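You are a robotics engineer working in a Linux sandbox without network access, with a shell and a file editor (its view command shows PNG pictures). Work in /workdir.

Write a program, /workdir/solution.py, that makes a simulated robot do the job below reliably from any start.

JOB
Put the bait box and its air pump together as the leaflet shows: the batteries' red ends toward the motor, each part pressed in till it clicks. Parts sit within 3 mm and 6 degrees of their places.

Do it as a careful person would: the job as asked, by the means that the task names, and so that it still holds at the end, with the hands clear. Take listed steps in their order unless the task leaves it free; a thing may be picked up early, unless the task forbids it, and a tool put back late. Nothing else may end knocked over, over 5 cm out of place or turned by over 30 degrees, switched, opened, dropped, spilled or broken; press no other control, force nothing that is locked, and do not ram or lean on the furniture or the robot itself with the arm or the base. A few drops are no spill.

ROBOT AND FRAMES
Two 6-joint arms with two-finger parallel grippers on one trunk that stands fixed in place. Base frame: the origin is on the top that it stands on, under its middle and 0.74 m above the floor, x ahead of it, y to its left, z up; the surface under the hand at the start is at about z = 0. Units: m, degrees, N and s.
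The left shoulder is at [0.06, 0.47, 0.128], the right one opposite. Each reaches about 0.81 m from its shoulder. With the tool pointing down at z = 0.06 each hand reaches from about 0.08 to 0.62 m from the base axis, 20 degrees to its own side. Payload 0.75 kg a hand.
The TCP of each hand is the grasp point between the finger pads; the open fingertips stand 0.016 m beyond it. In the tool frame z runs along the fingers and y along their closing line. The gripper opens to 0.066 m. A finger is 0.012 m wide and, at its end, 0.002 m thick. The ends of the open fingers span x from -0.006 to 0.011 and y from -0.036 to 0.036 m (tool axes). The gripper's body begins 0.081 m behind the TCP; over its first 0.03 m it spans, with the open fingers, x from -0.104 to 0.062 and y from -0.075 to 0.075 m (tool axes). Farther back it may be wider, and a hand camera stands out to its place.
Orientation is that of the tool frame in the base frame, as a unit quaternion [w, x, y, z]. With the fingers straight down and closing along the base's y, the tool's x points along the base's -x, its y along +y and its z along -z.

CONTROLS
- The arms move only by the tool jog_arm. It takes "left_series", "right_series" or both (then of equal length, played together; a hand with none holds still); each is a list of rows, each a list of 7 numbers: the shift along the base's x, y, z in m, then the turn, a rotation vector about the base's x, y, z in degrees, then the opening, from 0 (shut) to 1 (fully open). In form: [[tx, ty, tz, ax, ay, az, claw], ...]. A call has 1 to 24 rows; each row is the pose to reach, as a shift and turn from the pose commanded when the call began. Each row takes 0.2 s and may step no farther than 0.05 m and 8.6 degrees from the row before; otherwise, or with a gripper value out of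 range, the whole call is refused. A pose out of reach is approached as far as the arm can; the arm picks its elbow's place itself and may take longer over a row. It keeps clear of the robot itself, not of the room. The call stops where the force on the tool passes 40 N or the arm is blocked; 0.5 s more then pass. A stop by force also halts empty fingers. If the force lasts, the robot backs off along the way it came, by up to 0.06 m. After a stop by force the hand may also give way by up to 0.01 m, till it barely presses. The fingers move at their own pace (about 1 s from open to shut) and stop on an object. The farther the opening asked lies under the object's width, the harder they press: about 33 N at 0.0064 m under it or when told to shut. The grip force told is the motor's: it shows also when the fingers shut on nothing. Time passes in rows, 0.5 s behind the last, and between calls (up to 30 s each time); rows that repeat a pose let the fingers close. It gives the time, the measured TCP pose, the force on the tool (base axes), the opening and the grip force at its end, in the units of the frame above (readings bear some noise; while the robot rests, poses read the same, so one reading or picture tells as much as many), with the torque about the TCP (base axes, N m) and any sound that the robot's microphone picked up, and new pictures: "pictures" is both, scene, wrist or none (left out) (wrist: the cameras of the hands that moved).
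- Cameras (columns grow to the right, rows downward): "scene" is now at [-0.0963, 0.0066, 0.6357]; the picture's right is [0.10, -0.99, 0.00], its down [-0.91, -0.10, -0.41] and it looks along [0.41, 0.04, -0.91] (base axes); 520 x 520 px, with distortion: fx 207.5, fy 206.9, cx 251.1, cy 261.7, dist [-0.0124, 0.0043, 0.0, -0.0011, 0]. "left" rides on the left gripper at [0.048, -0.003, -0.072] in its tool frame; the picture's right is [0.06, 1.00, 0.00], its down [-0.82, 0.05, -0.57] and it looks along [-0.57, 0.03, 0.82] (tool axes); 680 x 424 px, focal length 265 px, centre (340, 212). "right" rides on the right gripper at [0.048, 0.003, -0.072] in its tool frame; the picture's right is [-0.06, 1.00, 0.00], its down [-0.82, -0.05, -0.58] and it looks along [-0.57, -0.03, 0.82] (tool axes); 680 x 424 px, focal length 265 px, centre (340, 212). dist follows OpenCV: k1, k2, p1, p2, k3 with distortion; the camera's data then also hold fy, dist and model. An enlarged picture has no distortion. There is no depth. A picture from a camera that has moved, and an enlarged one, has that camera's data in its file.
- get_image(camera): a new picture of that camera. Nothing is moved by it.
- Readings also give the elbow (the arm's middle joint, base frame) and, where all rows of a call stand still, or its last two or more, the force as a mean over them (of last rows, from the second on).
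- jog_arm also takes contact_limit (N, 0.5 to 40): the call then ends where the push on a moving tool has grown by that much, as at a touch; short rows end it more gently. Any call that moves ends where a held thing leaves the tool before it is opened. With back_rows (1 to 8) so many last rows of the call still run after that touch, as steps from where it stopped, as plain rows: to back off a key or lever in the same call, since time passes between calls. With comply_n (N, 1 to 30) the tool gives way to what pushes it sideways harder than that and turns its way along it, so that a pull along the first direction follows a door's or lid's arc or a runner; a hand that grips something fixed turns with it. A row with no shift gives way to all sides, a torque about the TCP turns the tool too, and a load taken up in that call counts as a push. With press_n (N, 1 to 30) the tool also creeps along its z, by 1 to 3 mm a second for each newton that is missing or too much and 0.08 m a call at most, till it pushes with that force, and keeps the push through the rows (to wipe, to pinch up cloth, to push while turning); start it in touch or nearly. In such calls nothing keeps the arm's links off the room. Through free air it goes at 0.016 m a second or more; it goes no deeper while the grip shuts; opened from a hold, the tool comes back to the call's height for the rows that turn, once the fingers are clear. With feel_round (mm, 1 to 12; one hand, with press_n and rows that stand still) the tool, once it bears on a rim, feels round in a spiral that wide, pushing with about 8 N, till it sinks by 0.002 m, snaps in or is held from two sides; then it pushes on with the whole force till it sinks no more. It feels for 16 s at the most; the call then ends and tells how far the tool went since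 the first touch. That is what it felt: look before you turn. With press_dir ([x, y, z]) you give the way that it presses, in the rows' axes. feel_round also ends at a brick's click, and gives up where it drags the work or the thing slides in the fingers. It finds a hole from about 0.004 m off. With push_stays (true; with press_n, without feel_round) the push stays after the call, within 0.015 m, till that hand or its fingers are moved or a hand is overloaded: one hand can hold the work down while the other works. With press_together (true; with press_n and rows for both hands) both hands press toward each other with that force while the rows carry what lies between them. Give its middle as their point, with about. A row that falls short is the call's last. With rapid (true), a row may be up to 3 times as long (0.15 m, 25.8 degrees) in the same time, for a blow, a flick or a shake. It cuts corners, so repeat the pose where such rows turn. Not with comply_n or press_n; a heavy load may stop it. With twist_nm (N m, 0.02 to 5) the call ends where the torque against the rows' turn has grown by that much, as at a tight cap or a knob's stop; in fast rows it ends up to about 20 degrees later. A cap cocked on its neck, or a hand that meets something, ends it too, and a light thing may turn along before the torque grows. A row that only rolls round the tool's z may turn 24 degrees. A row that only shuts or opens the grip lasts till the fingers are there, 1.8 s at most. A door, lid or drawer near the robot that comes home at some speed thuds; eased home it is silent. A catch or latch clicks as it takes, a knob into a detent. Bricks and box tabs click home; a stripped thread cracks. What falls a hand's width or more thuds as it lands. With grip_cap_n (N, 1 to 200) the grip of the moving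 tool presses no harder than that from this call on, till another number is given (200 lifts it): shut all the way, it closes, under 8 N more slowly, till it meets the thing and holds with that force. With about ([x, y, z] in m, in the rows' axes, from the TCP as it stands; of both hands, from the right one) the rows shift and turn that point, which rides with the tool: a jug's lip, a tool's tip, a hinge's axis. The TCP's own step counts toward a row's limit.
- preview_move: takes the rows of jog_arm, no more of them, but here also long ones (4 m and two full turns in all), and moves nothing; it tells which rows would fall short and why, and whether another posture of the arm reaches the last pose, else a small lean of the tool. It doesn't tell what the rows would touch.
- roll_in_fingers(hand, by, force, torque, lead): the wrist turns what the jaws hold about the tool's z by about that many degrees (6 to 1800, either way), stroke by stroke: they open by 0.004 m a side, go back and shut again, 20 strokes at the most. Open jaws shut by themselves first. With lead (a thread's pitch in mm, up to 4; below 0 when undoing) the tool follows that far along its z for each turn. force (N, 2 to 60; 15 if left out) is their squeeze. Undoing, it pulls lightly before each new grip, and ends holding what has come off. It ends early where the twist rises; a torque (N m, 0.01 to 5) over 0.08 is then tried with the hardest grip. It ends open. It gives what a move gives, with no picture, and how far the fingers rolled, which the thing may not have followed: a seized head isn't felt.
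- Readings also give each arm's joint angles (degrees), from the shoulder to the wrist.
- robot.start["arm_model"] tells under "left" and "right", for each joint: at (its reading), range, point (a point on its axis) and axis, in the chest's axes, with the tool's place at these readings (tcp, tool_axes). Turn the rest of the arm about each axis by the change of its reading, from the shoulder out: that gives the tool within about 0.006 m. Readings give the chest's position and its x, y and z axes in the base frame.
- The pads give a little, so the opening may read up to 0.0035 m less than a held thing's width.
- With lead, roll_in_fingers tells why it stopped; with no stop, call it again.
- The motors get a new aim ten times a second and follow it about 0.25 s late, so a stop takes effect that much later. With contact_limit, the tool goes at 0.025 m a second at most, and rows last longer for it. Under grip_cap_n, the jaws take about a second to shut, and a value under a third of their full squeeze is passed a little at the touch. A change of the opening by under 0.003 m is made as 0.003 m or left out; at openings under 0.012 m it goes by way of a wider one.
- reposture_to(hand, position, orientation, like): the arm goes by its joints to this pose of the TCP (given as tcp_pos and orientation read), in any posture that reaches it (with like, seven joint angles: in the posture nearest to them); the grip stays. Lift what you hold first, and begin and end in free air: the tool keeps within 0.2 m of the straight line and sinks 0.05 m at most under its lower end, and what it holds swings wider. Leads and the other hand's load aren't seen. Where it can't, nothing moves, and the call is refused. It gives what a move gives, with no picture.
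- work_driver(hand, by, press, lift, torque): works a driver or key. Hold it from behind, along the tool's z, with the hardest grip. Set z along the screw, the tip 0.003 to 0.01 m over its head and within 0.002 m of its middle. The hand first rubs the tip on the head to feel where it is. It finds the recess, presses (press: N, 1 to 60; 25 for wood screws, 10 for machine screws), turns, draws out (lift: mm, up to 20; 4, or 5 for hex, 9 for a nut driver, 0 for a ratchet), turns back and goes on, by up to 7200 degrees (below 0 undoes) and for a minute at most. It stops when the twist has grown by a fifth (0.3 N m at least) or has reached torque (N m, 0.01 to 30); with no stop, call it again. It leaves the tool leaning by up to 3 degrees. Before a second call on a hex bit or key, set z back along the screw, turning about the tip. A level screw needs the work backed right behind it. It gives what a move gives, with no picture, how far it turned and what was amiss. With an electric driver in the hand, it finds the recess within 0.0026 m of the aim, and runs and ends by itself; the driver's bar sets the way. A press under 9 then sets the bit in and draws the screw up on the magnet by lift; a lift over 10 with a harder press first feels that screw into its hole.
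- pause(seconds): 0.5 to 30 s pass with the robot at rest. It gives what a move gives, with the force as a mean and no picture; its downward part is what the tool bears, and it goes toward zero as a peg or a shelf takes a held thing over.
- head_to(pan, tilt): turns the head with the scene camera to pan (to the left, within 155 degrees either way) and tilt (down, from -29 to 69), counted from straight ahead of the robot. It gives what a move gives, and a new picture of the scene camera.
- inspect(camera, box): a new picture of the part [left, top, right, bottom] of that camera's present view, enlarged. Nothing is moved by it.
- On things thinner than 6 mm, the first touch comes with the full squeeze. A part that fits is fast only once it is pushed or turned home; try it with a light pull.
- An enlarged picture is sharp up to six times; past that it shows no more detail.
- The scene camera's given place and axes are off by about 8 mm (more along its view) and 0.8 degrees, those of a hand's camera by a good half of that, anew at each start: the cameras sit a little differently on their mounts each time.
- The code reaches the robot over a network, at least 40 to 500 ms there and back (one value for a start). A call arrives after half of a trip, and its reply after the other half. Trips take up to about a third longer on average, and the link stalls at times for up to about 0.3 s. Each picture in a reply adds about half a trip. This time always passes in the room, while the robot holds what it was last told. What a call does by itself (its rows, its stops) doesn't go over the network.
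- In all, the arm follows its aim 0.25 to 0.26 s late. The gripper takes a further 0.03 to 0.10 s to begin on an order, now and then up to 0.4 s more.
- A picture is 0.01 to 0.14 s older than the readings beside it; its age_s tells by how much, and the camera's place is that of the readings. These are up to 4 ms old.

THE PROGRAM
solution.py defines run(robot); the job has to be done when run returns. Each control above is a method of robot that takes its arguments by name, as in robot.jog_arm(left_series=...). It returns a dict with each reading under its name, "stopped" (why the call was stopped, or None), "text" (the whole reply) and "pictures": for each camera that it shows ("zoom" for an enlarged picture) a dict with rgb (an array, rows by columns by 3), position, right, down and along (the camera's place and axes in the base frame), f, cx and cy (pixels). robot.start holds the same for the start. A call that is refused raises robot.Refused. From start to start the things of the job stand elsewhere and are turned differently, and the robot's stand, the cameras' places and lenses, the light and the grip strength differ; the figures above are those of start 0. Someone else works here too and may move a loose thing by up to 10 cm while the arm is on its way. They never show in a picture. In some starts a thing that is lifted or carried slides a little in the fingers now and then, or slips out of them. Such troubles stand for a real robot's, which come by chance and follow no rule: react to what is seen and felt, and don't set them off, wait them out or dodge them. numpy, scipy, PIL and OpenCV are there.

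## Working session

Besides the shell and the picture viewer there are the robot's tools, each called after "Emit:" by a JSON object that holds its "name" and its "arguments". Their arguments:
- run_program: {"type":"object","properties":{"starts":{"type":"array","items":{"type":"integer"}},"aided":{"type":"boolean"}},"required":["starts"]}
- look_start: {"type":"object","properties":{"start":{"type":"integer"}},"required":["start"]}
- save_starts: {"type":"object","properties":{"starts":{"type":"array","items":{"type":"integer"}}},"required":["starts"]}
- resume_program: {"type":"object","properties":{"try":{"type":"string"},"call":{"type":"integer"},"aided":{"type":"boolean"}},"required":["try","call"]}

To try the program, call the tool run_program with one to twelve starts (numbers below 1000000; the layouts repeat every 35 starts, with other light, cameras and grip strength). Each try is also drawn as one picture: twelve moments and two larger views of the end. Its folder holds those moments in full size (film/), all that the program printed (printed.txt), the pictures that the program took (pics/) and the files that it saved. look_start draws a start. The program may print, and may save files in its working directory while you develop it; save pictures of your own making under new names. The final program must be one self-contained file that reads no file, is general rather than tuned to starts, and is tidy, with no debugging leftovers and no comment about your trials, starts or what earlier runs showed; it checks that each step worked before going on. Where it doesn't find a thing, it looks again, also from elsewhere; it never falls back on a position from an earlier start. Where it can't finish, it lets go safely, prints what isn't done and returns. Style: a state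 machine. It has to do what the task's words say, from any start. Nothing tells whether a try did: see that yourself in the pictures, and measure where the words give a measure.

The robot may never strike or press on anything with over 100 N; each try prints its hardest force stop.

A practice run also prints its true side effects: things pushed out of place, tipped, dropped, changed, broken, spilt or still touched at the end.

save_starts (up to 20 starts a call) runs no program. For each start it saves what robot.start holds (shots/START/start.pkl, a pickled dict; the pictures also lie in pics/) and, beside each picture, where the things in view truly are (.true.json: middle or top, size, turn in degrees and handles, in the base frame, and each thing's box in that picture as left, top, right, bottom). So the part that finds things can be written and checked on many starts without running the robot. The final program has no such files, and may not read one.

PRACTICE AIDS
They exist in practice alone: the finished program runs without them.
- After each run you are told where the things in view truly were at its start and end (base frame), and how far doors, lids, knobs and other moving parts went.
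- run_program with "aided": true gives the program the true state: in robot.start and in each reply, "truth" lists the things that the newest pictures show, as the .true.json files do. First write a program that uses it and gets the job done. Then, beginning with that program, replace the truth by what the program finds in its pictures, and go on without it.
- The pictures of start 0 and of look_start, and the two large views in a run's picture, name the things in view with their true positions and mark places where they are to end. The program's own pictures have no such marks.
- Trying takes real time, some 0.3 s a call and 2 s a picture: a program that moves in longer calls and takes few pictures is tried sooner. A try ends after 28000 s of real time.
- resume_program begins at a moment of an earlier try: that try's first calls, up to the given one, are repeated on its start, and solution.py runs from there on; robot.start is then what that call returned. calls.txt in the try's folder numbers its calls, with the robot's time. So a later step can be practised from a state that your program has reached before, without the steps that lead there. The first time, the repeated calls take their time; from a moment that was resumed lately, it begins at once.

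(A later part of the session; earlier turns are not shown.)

```bash
cd /workdir && ls && wc -l src/*.py ex/*.py && cat src/a_geom.py src/b_shape.py src/c_parts.py
```

```text
ex
lay.py
mont.py
pics
runs
shots
solution.py
src
start0
v
   74 src/a_geom.py
  150 src/b_shape.py
   51 src/c_parts.py
  207 src/d_vision.py
   58 src/e_kin.py
   52 ex/base.py
   27 ex/cols.py
   14 ex/dev.py
   53 ex/dims.py
   16 ex/e1.py
   23 ex/e2.py
   15 ex/e3.py
   19 ex/e4.py
   50 ex/opt.py
   19 ex/t1.py
   10 ex/t2.py
   23 ex/t3.py
   49 ex/t4.py
   13 ex/t5.py
   26 ex/t6.py
  949 total
"""Assemble the aerated bait box: lid, pump, batteries, cover, air pipe, hatch plug."""
import itertools
from dataclasses import dataclass, field

import cv2
import numpy as np
from scipy.spatial.transform import Rotation

MM = 0.001
DEG = np.pi / 180
X, Y, Z = np.eye(3)


# ---------------------------------------------------------------- rigid motions

def turn(vector):
    """Rotation matrix of a rotation vector in radians."""
    return cv2.Rodrigues(np.asarray(vector, float))[0]


def turn_vector(matrix):
    return Rotation.from_matrix(matrix).as_rotvec()


def pose(position=(0, 0, 0), axes=None):
    result = np.eye(4)
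    result[:3, 3] = position
    if axes is not None:
        result[:3, :3] = axes
    return result


def inverse(frame):
    return pose(-frame[:3, :3].T @ frame[:3, 3], frame[:3, :3].T)


def carry(frame, points):
    return np.asarray(points, float) @ frame[:3, :3].T + frame[:3, 3]


def shifted(frame, shift):
    return pose(frame[:3, 3] + shift, frame[:3, :3])


def nudged(frame, step):
    """The frame shifted by step[:3] and turned about its own origin by step[3:]."""
    return pose(frame[:3, 3] + step[:3], turn(step[3:]) @ frame[:3, :3])


def difference(frame, origin):
    """The step that nudges origin onto frame."""
    return np.r_[frame[:3, 3] - origin[:3, 3], turn_vector(frame[:3, :3] @ origin[:3, :3].T)]


def heading(frame):
    return np.arctan2(frame[1, 0], frame[0, 0])


def norm(vector):
    return np.linalg.norm(vector, axis=-1)


def unit(vector):
    return vector / np.maximum(norm(vector), 1e-12)[..., None]


def wrapped(angle):
    return (angle + np.pi) % (2 * np.pi) - np.pi


def information(shift, rotation):
    """Information matrix of a pose from its standard deviations along and about the base axes."""
    return np.diag(1 / np.r_[np.broadcast_to(shift, 3), np.broadcast_to(rotation, 3)] ** 2)


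# ---------------------------------------------------------------- solids and their outlines

GREEN, YELLOW, RED, BLUE, PALE, DARK, WOOD, OTHER, ROBOT = range(9)
NOTHING = -1
ALONG_X, ALONG_Y = turn(90 * DEG * Y), turn(-90 * DEG * X)


class Solid:
    """An upright prism on a rounded rectangle, which covers boxes and cylinders; given in mm."""

    def __init__(self, colour, centre, size, corner=0.0, bevel=0.0, axes=None, holes=(), traced=True):
        self.colour, self.holes, self.traced = colour, holes, traced
        self.frame = pose(np.array(centre, float) * MM, axes)
        self.half = np.array(size, float) * MM / 2
        self.bevel = bevel * MM
        self.corner = max(corner, bevel) * MM
        self.radius = norm(self.half)
        self.planes = self.bounding_planes()

    def bounding_planes(self):
        angles = np.arange(0, 360, 15 if self.corner > 5 * MM else 45 if self.corner > MM else 90) * DEG
        ring = np.c_[np.cos(angles), np.sin(angles), 0 * angles]
        normals = np.vstack([ring, Z, -Z] + ([unit(ring + Z), unit(ring - Z)] if self.bevel > MM else []))
        core = self.half - [self.corner, self.corner, self.bevel]
        reach = np.abs(normals) @ core + norm(normals[:, :2]) * (self.corner - self.bevel) + self.bevel
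        normals = normals @ self.frame[:3, :3].T
        return normals, reach + normals @ self.frame[:3, 3]

    def span(self, eye, rays):
        """The distances at which rays from the eye enter and leave the solid's hull."""
        normals, reach = self.planes
        rate = rays @ normals.T
        rate[np.abs(rate) < 1e-9] = 1e-9
        meet = (reach - normals @ eye) / rate
        return np.where(rate < 0, meet, -np.inf).max(1), np.where(rate > 0, meet, np.inf).min(1)

    def hit(self, eye, rays):
        """The distance along each ray to the solid's surface."""
        offset = self.frame[:3, 3] - eye
        near = offset @ offset - (rays @ offset) ** 2 < self.radius ** 2
        result = np.full(len(rays), np.inf)
        if near.any():
            enter, leave = self.span(eye, rays[near])
            for hole in self.holes:
                first, last = hole.span(eye, rays[near])
                enter = np.where((first <= enter) & (enter < last), last, enter)
            result[near] = np.where((enter < leave) & (enter > 0), enter, np.inf)
        return result

    def distance(self, points):
        """Signed distance of points from the solid's hull."""
        local = np.abs(carry(inverse(self.frame), points))
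        plan = local[:, :2] - self.half[:2] + self.corner
        side = norm(np.maximum(plan, 0)) + np.minimum(plan.max(1), 0) - self.corner
        both = np.c_[side, local[:, 2] - self.half[2]]
        return norm(np.maximum(both, 0)) + np.minimum(both.max(1), 0)

    def profile(self, step):
        """Evenly spaced points round the rounded rectangle, with their outward normals."""
        core = self.half[:2] - self.corner
        points, normals = [], []
        for k, signs in enumerate([(1, 1), (-1, 1), (-1, -1), (1, -1)]):
            centre, before = core * signs, core * (signs[1], -signs[0])
            count = int(round(norm(centre - before) / step))
            share = (np.arange(count)[:, None] + 0.5) / max(count, 1)
            facing = np.array([np.cos(k * np.pi / 2), np.sin(k * np.pi / 2)])
            points.append(before + share * (centre - before) + self.corner * facing)
            normals.append(np.tile(facing, (count, 1)))
            count = int(round(self.corner * np.pi / 2 / step))
            angles = (k + (np.arange(count) + 0.5) / max(count, 1)) * np.pi / 2
            normals.append(np.c_[np.cos(angles), np.sin(angles)])
            points.append(centre + self.corner * normals[-1])
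        points, normals = np.vstack(points), np.vstack(normals)
        return np.c_[points, 0 * points[:, 0]], np.c_[normals, 0 * points[:, 0]]

    def outline(self, eye, step, hollow=False):
        """Points of the silhouette seen from the eye, with the normals that point off the material."""
        eye = carry(inverse(self.frame), eye)
        rim, side = self.profile(step)
        side = -side if hollow else side
        points, normals = [], []
        for cap in (Z, -Z):
            spine = rim - self.bevel * side + cap * (self.half[2] - self.bevel)
            sight = eye - spine
            to_side, to_cap = (sight * side).sum(1), sight @ cap
            edge = to_side * to_cap < 0
            normals.append(unit(np.abs(to_cap[edge, None]) * side[edge] + np.abs(to_side[edge, None]) * cap))
            points.append(spine[edge] + self.bevel * normals[-1])
        count = 0 if hollow else int(round(2 * (self.half[2] - self.bevel) / step))
        heights = ((np.arange(count) + 0.5) / max(count, 1) * 2 - 1) * (self.half[2] - self.bevel)
        for signs, way in itertools.product(itertools.product((1, -1), repeat=2), (1, -1)):
            centre = (self.half[:2] - self.corner) * signs
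            sight = eye[:2] - centre
            if count and norm(sight) > self.corner:
                angle = np.arctan2(sight[1], sight[0]) + way * np.arccos(self.corner / norm(sight))
                normal = np.array([np.cos(angle), np.sin(angle), 0])
                if (normal[:2] * signs >= 0).all():
                    points.append(np.r_[centre, 0] + self.corner * normal + heights[:, None] * Z)
                    normals.append(np.tile(normal, (count, 1)))
        return carry(self.frame, np.vstack(points)), np.vstack(normals) @ self.frame[:3, :3].T


def block(colour, xs, ys, zs, **rest):
    spans = np.array([xs, ys, zs], float)
    return Solid(colour, spans.mean(1), np.abs(spans[:, 1] - spans[:, 0]), **rest)


def post(colour, x, y, zs, diameter, **rest):
    return Solid(colour, (x, y, np.mean(zs)), (diameter, diameter, zs[1] - zs[0]), diameter / 2, **rest)


def roller(colour, xs, diameter, **rest):
    return Solid(colour, (np.mean(xs), 0, 0), (diameter, diameter, xs[1] - xs[0]), diameter / 2, axes=ALONG_X, **rest)


@dataclass(eq=False)
class Body:
    """A shape, which is a list of solids, at a pose."""
    name: str
    solids: list
    frame: np.ndarray = field(default_factory=pose)

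    def at(self, frame):
        return Body(self.name, self.solids, frame)

    def outline(self, eye, step):
        eye = carry(inverse(self.frame), eye)
        pieces = [(*piece.outline(eye, step, piece is not solid), solid.colour)
                  for solid in self.solids if solid.traced for piece in (solid, *solid.holes) if piece.traced]
        points, normals = (np.vstack([piece[k] for piece in pieces]) for k in (0, 1))
        colours = np.concatenate([np.full(len(piece[0]), piece[2]) for piece in pieces])
        return carry(self.frame, points), normals @ self.frame[:3, :3].T, colours

    def distance(self, points):
        local = carry(inverse(self.frame), points)
        return np.min([solid.distance(local) for solid in self.solids], axis=0)


def cast(bodies, eye, rays):
    """Distance and colour of what each ray from the eye meets first."""
    depth, colour = np.full(len(rays), np.inf), np.full(len(rays), NOTHING)
    for body in bodies:
        origin, local = carry(inverse(body.frame), eye), rays @ body.frame[:3, :3]
        for solid in body.solids:
            hit = solid.hit(origin, local)
            colour[hit < depth] = solid.colour
            depth = np.minimum(depth, hit)
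    return depth, colour


# ---------------------------------------------------------------- the parts, in mm

def cradle(x, wings):
    """A black end wall of a battery bay with its low side walls."""
    return [block(DARK, (x - 1.2, x + 1.2), (-16, 16), (10, 30)),
            *(block(DARK, np.add(wings, x), (side * 13.6, side * 16), (10, 24)) for side in (1, -1))]


SHAPES = {
    'box': [block(PALE, (-100, 100), (-70, 70), (0, 84), corner=14, bevel=4)],
    'lid': [block(GREEN, (-101, 101), (-71, 71), (7, 14), corner=13,
                  holes=(post(GREEN, -52, -26, (6.99, 14.01), 45), post(GREEN, 61, -28, (6.99, 14.01), 23))),
            block(GREEN, (4, 16), (-40, 2), (11, 38), bevel=3)],
    'pump': [block(YELLOW, (-82, 82), (-20, 20), (0, 10), bevel=2),
             block(YELLOW, (40, 82), (-20, 20), (10, 44), bevel=4),
             post(OTHER, 61, 0, (44, 55), 6, traced=False),
             *cradle(-77.2, (0, 9.4)), *cradle(-22, (-9.4, 9.4)), *cradle(33.2, (-9.4, 0))],
    'battery': [roller(BLUE, (-23, 11.5), 26), roller(RED, (11.5, 22.5), 26)],
    'cover': [block(DARK, (-60, 60), (-20, 20), (0, 33.5), bevel=0.8)],
    'plug': [post(RED, 0, 0, (0, 8), 42, bevel=0.6), post(RED, 0, 0, (8, 11), 54, bevel=0.6),
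             post(RED, 0, 0, (11, 29), 21.5, bevel=0.6)],
    'pipe': [block(PALE, (-6, 6), (-6, 72.5), (128, 140), bevel=2.3), post(PALE, 0, 0, (50, 128), 6),
             post(PALE, 0, 66, (115, 128), 13.5)],
}


class Finger:
    """The outline that one fingertip shows to its own hand's camera."""
    traced, holes, colour = True, (), DARK
    CORNERS = np.array([[-17.8, 4.5, -30], [-1.4, 0, 16], [8.4, 0, 16], [8.4, 1.9, 16], [14.7, 14.5, -14]]) * MM
    HULLS = (np.array([[-1.4, 0, 16], [8.4, 0, 16], [-1.4, 2, 16], [8.4, 2, 16], [-26, 6, -52], [-26, 26, -52],
                       [21, 5, -40], [21, 25, -40]]) * MM,
             np.array([[x, y, z] for x, z in ((20, -37), (27, -47), (30, -54), (27, -61), (10, -60))
                       for y in (5, 26.5)]) * MM)

    def __init__(self, side, opening):
        self.corners, *self.hulls = [(points + opening / 2 * Y) * (1, side, 1) for points in (self.CORNERS, *self.HULLS)]

    def outline(self, eye, step, hollow=False):
        points, normals = [], []
        for first, last in (self.corners[:2], self.corners[1:3], self.corners[3:]):
            share = np.linspace(0.08, 0.92, int(norm(last - first) / step))[:, None]
            points.append(first + share * (last - first))
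            normal = unit(np.cross(last - first, points[-1] - eye))
            normals.append(normal * np.sign(normal @ (first - self.corners.mean(0)))[:, None])
        return np.vstack(points), np.vstack(normals)

    def hit(self, eye, rays):
        return np.full(len(rays), np.inf)
```

```bash
cd /workdir && cat src/d_vision.py src/e_kin.py
```

```text
# ---------------------------------------------------------------- pictures

def soft(value):
    return 0.5 + 0.5 * np.tanh(value)


def tint(logs, colour):
    """How far log RGB values lean to a colour; about zero on the colour's border, one well inside it."""
    red, blue = logs[..., 0] - logs[..., 1], logs[..., 2] - logs[..., 1]
    light = logs.max(-1)
    if colour == GREEN:
        return np.minimum((-red - 0.06) / 0.12, (0.04 - blue) / 0.08)
    if colour == YELLOW:
        return np.minimum((-blue - 1.3 * red - 0.27) / 0.2, (red + 0.12) / 0.08)
    if colour == RED:
        return (red + 0.8 * blue - 0.2) / 0.18
    if colour == BLUE:
        return np.minimum((blue - red - 0.25) / 0.25, (blue - 0.06) / 0.12)
    if colour == WOOD:
        return np.min([(red - blue - 0.28) / 0.12, (red - 0.02) / 0.08, -tint(logs, RED), -tint(logs, YELLOW)], 0)
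    if colour == PALE:
        return np.min([(0.35 - np.abs(red - blue)) / 0.14, (red + 0.12) / 0.05, (light - 4.3) / 0.3], 0)
    return (5.3 - light) / 0.4 - np.maximum(logs.max(-1) - logs.min(-1) - 0.2, 0) / 0.16


class View:
    """A picture with its pinhole camera, whose frame has x to the right, y down and z along the view."""

    def __init__(self, picture):
        self.rgb, self.focal = picture['rgb'], picture['f']
        self.centre = np.array([picture['cx'], picture['cy']]) - 0.5
        axes = np.c_[picture['right'], picture['down'], picture['along']]
        self.frame = pose(picture['position'], Rotation.from_matrix(axes).as_matrix())
        self.logs = np.log(cv2.GaussianBlur(self.rgb.astype(np.float32), (0, 0), 0.6) + 10)
        self.size = np.array(self.rgb.shape[1::-1])
        self.robot = []
        self.masked = np.zeros(self.rgb.shape[:2], bool)

    @property
    def eye(self):
        return self.frame[:3, 3]

    def project(self, points):
        local = carry(inverse(self.frame), points)
        depth = np.maximum(local[..., 2], 0.005)
        return local[..., :2] / depth[..., None] * self.focal + self.centre, depth

    def rays(self, pixels):
        flat = (np.asarray(pixels, float) - self.centre) / self.focal
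        return unit(np.concatenate([flat, np.ones_like(flat[..., :1])], -1)) @ self.frame[:3, :3].T

    def at_height(self, pixels, height):
        rays = self.rays(pixels)
        return self.eye + rays * ((height - self.eye[2]) / np.minimum(rays[..., 2:], -1e-3))

    def shows(self, pixels, margin=4):
        inside = ((pixels >= margin) & (pixels < self.size - margin)).all(-1)
        spots = np.clip(pixels, 0, self.size - 1).astype(int)
        return inside & ~self.masked[spots[..., 1], spots[..., 0]]


@dataclass
class Edges:
    """The visible outline points of some bodies in one view."""
    view: View
    points: np.ndarray
    normals: np.ndarray
    inside: np.ndarray
    outside: np.ndarray
    length: float

    def projected(self):
        """Pixels, outward directions in the picture, and pixels per metre."""
        pixels, depth = self.view.project(self.points)
        local = self.normals @ self.view.frame[:3, :3]
        return pixels, unit(local[:, :2]), self.view.focal / depth

    def slopes(self, pivot):
        """How each point moves along its outward direction, in pixels, when the bodies are nudged about the pivot."""
        pixels, outward, scale = self.projected()
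        slant = (outward * (pixels - self.view.centre)).sum(1) / self.view.focal
        gradient = (np.c_[outward, -slant] * scale[:, None]) @ self.view.frame[:3, :3].T
        return np.c_[gradient, np.cross(self.points - pivot, gradient)]

    def response(self, reach):
        """For each point and each offset within reach: how well an edge there fits the colours expected."""
        pixels, outward, _ = self.projected()
        offsets = np.arange(-reach - 3, reach + 4)
        spots = (pixels[:, None] + offsets[:, None] * outward[:, None]).astype(np.float32)
        along = (outward[:, None, ::-1] * (1, -1)).astype(np.float32)
        logs = np.mean([cv2.remap(self.view.logs, spots + k * along, None, cv2.INTER_LINEAR,
                                  borderMode=cv2.BORDER_REPLICATE) for k in (-1, 0, 1)], 0)
        values = np.exp(logs / 2)
        strength = norm(values[:, 4:-2] - values[:, 2:-4])
        inner, outer = (logs[:, :-6] + logs[:, 1:-5]) / 2, (logs[:, 6:] + logs[:, 5:-1]) / 2
        match = np.zeros_like(strength)
        for colour in np.unique(self.inside):
            rows = self.inside == colour
            own, beyond = tint(inner[rows], colour), tint(outer[rows], colour)
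            match[rows] = soft(3 * own + 1) * soft(3 * (own - beyond) - 2) * soft(2 + (colour == DARK) * 2 - 2 * beyond)
        for colour in set(self.outside) & {GREEN, YELLOW, RED, BLUE}:
            rows = self.outside == colour
            match[rows] *= 0.15 + 0.85 * soft(2 * tint(outer[rows], colour) + 1.5)
        return strength, match * np.tanh(strength / 0.8) * self.view.shows(spots[:, 3:-3])

    def candidates(self, reach):
        """Offsets and scores of the three best edges near each point."""
        strength, score = self.response(reach)
        before, middle, after = strength[:, :-2], strength[:, 1:-1], strength[:, 2:]
        peaks = np.where((middle >= before) & (middle > after), score[:, 1:-1], 0)
        best = np.argsort(-peaks, axis=1)[:, :3]
        before, middle, after, peaks = (np.take_along_axis(a, best, 1) for a in (before, middle, after, peaks))
        fine = 0.5 * (before - after) / np.minimum(before - 2 * middle + after, -1e-6)
        return best - reach + 1 + np.clip(fine, -0.5, 0.5), peaks


def visible_edges(view, bodies, others):
    """The outline of the bodies where it stands against another colour and nothing hides it."""
    depth = min(max(norm(body.frame[:3, 3] - view.eye), 0.1) for body in bodies)
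    step = np.clip(5 * depth / view.focal, 1.2 * MM, 4 * MM)
    points, normals, inside = (np.concatenate(a) for a in zip(*[body.outline(view.eye, step) for body in bodies]))
    pixels, depth = view.project(points)
    keep = view.shows(pixels) & (depth > 0.02)
    points, normals, inside, depth = points[keep], normals[keep], inside[keep], depth[keep]
    beside = points + normals * (0.3 * MM + 1.5 * depth / view.focal)[:, None] - view.eye
    met, outside = cast([*bodies, *others, *view.robot], view.eye, unit(beside))
    keep = (met > norm(beside) - 2.5 * MM) & (outside != inside) & ~((outside == ROBOT) & (inside == DARK))
    met, _ = cast([*others, *view.robot], view.eye, unit(points - view.eye))
    keep &= met > norm(points - view.eye) - 2.5 * MM
    return Edges(view, points[keep], normals[keep], inside[keep], outside[keep], step)


# ---------------------------------------------------------------- fitting shapes to pictures

@dataclass
class Fit:
    frame: np.ndarray
    evidence: np.ndarray
    share: float
    length: float

    def good(self, share=0.55, length=0.04):
        """Whether enough of the expected outline was found where the fit puts it."""
        return self.share >= share and self.length >= length


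def coarse_step(outlines, pivot, covariance, random):
    """Search the prior's range at random for the nudge that lays the outlines on matching edges."""
    spread = np.linalg.cholesky(covariance)
    tables = []
    for edges in outlines:
        slopes = edges.slopes(pivot)
        reach = int(np.clip(2.5 * np.percentile(norm(slopes @ spread), 80), 6, 90))
        tables.append((slopes, reach, edges.response(reach)[1].astype(np.float32)))
    best = np.zeros((1, 6))
    for width in (1.0, 0.5, 0.25, 0.12, 0.06):
        trials = np.vstack([best, best[random.integers(len(best), size=700)] + width * random.normal(size=(700, 6))])
        total = -0.004 * (trials ** 2).sum(1) * sum(len(slopes) for slopes, _, _ in tables)
        for slopes, reach, score in tables:
            blur = max(1.0, width * reach / 8)
            widened = cv2.GaussianBlur(cv2.dilate(score, np.ones((1, 2 * int(blur / 2) + 1), np.uint8)),
                                       (2 * int(3 * blur) + 1, 1), blur)
            offsets = np.rint(trials @ (slopes @ spread).T).astype(int)
            found = widened[np.arange(len(slopes)), np.clip(offsets + reach, 0, 2 * reach)]
            total += (found * (np.abs(offsets) <= reach)).sum(1)
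        best = trials[np.argsort(-total)[:12]]
    return spread @ best[0]


def fit(bodies, frame, prior, views, others=(), search=True):
    """Move bodies that ride on a frame until their outlines lie on the pictures' edges.

    The prior is the information on the frame as given; the evidence returned is that of the pictures alone.
    """
    start, result = frame, Fit(frame, np.zeros((6, 6)), 0.0, 0.0)
    mounts = [inverse(frame) @ body.frame for body in bodies]

    def outlines():
        moved = [body.at(frame @ mount) for body, mount in zip(bodies, mounts)]
        return [edges for edges in (visible_edges(view, moved, others) for view in views) if len(edges.points) > 3]

    random = np.random.default_rng(0)
    for narrowing in (1.0, 0.15) if search else ():
        if seen := outlines():
            frame = nudged(frame, coarse_step(seen, frame[:3, 3], np.linalg.inv(prior) * narrowing, random))
    for reach, widths in ((10, (5, 4, 3, 2)), (6, (3, 2, 1.5, 1)), (4, (1.5, 1, 1, 1))):
        if not (seen := outlines()):
            return result
        slopes = np.vstack([edges.slopes(frame[:3, 3]) for edges in seen])
        offsets, scores = (np.vstack(a) for a in zip(*[edges.candidates(reach) for edges in seen]))
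        noise = np.concatenate([np.hypot(0.5, 0.2 * MM * edges.projected()[2]) for edges in seen])
        lengths = np.concatenate([np.full(len(edges.points), edges.length) for edges in seen])
        step, behind = np.zeros(6), difference(frame, start)
        for width in widths:
            misses = offsets - (slopes @ step)[:, None]
            likely = scores * np.exp(-0.5 * (misses / (1.3 * width * noise[:, None])) ** 2)
            likely /= likely.sum(1, keepdims=True) + 0.15
            weight = likely.sum(1) * lengths / 0.012 / noise ** 2
            evidence = slopes.T @ (slopes * weight[:, None])
            pull = slopes.T @ ((likely * misses).sum(1) * lengths / 0.012 / noise ** 2)
            step += np.linalg.solve(evidence + prior, pull - prior @ (behind + step))
        frame = nudged(frame, step)
        close = ((np.abs(offsets - (slopes @ step)[:, None]) < 2.2 * noise[:, None]) & (scores > 0.15)).any(1)
        result = Fit(frame, evidence, lengths[close].sum() / lengths.sum(), lengths[close].sum())
    return result


# ---------------------------------------------------------------- arm kinematics

DOWN = np.diag([-1.0, 1.0, -1.0])
JOINTS = [0, 1, 3, 4, 5, 6]


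def pointing(yaw, pitch=0.0):
    """Tool axes: fingers down, then leaned by pitch about the closing line, then turned by yaw."""
    return turn(yaw * Z) @ turn(-pitch * Y) @ DOWN


class Kinematics:
    """A six-joint arm with a spherical wrist, built from the robot's own model of it."""

    def __init__(self, model, chest):
        self.rest = np.radians(model['at'])[JOINTS]
        self.limits = np.radians(model['range'])[JOINTS]
        self.points = np.array(model['point'])[JOINTS] + chest
        self.axes = unit(np.array(model['axis'])[JOINTS])
        self.tool = pose(model['tcp'] + chest, Rotation.from_matrix(np.transpose(model['tool_axes'])).as_matrix())
        self.shoulder, elbow, wrist = self.points[[1, 2, 4]]
        self.mirror = np.sign(self.axes[0, 2])
        self.upper, self.fore = norm(elbow - self.shoulder), norm(wrist - elbow)
        self.hand = norm(self.tool[:3, 3] - wrist)
        outward = np.cross(self.axes[1], Z)
        self.crank = np.arctan2((elbow - self.shoulder) @ outward, (elbow - self.shoulder)[2]) - self.rest[1]

    def forward(self, angles):
        """The tool's pose, and each joint's point and axis."""
        frame, points, axes = np.eye(4), [], []
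        for point, axis, angle in zip(self.points, self.axes, angles - self.rest):
            points.append(carry(frame, point))
            axes.append(frame[:3, :3] @ axis)
            rotation = turn(axis * angle)
            frame = frame @ pose(point - rotation @ point, rotation)
        return frame @ self.tool, np.array(points), np.array(axes)

    def solve(self, tools):
        """Joint angles for tool poses, elbow up and wrist unflipped, and the reach that the arm has to spare."""
        axes = tools[..., :3, :3]
        wrist = tools[..., :3, 3] - self.hand * axes[..., 2] - self.shoulder
        swing, flat, span = np.arctan2(wrist[..., 1], wrist[..., 0]), norm(wrist[..., :2]), norm(wrist)
        lift = np.arccos(np.clip((self.upper ** 2 + span ** 2 - self.fore ** 2) / (2 * self.upper * span), -1, 1))
        bend = np.arccos(np.clip((span ** 2 - self.upper ** 2 - self.fore ** 2) / (2 * self.upper * self.fore), -1, 1))
        upper = np.arctan2(flat, wrist[..., 2]) - lift
        across = np.stack([-np.sin(swing), np.cos(swing), 0 * swing], -1)
        along = np.stack([np.sin(upper + bend) * np.cos(swing), np.sin(upper + bend) * np.sin(swing),
                          np.cos(upper + bend)], -1)
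        fingers = axes[..., 2]
        hinge = unit(np.cross(along, fingers))
        roll = np.arctan2((np.cross(across, hinge) * along).sum(-1), (across * hinge).sum(-1))
        spin = np.arctan2((np.cross(hinge, axes[..., 1]) * fingers).sum(-1), (hinge * axes[..., 1]).sum(-1))
        pitch = np.arccos(np.clip((along * fingers).sum(-1), -1, 1))
        angles = np.stack([self.mirror * swing, upper - self.crank, bend + self.crank,
                           self.mirror * roll, pitch, self.mirror * spin], -1)
        return angles, self.upper + self.fore - span
```

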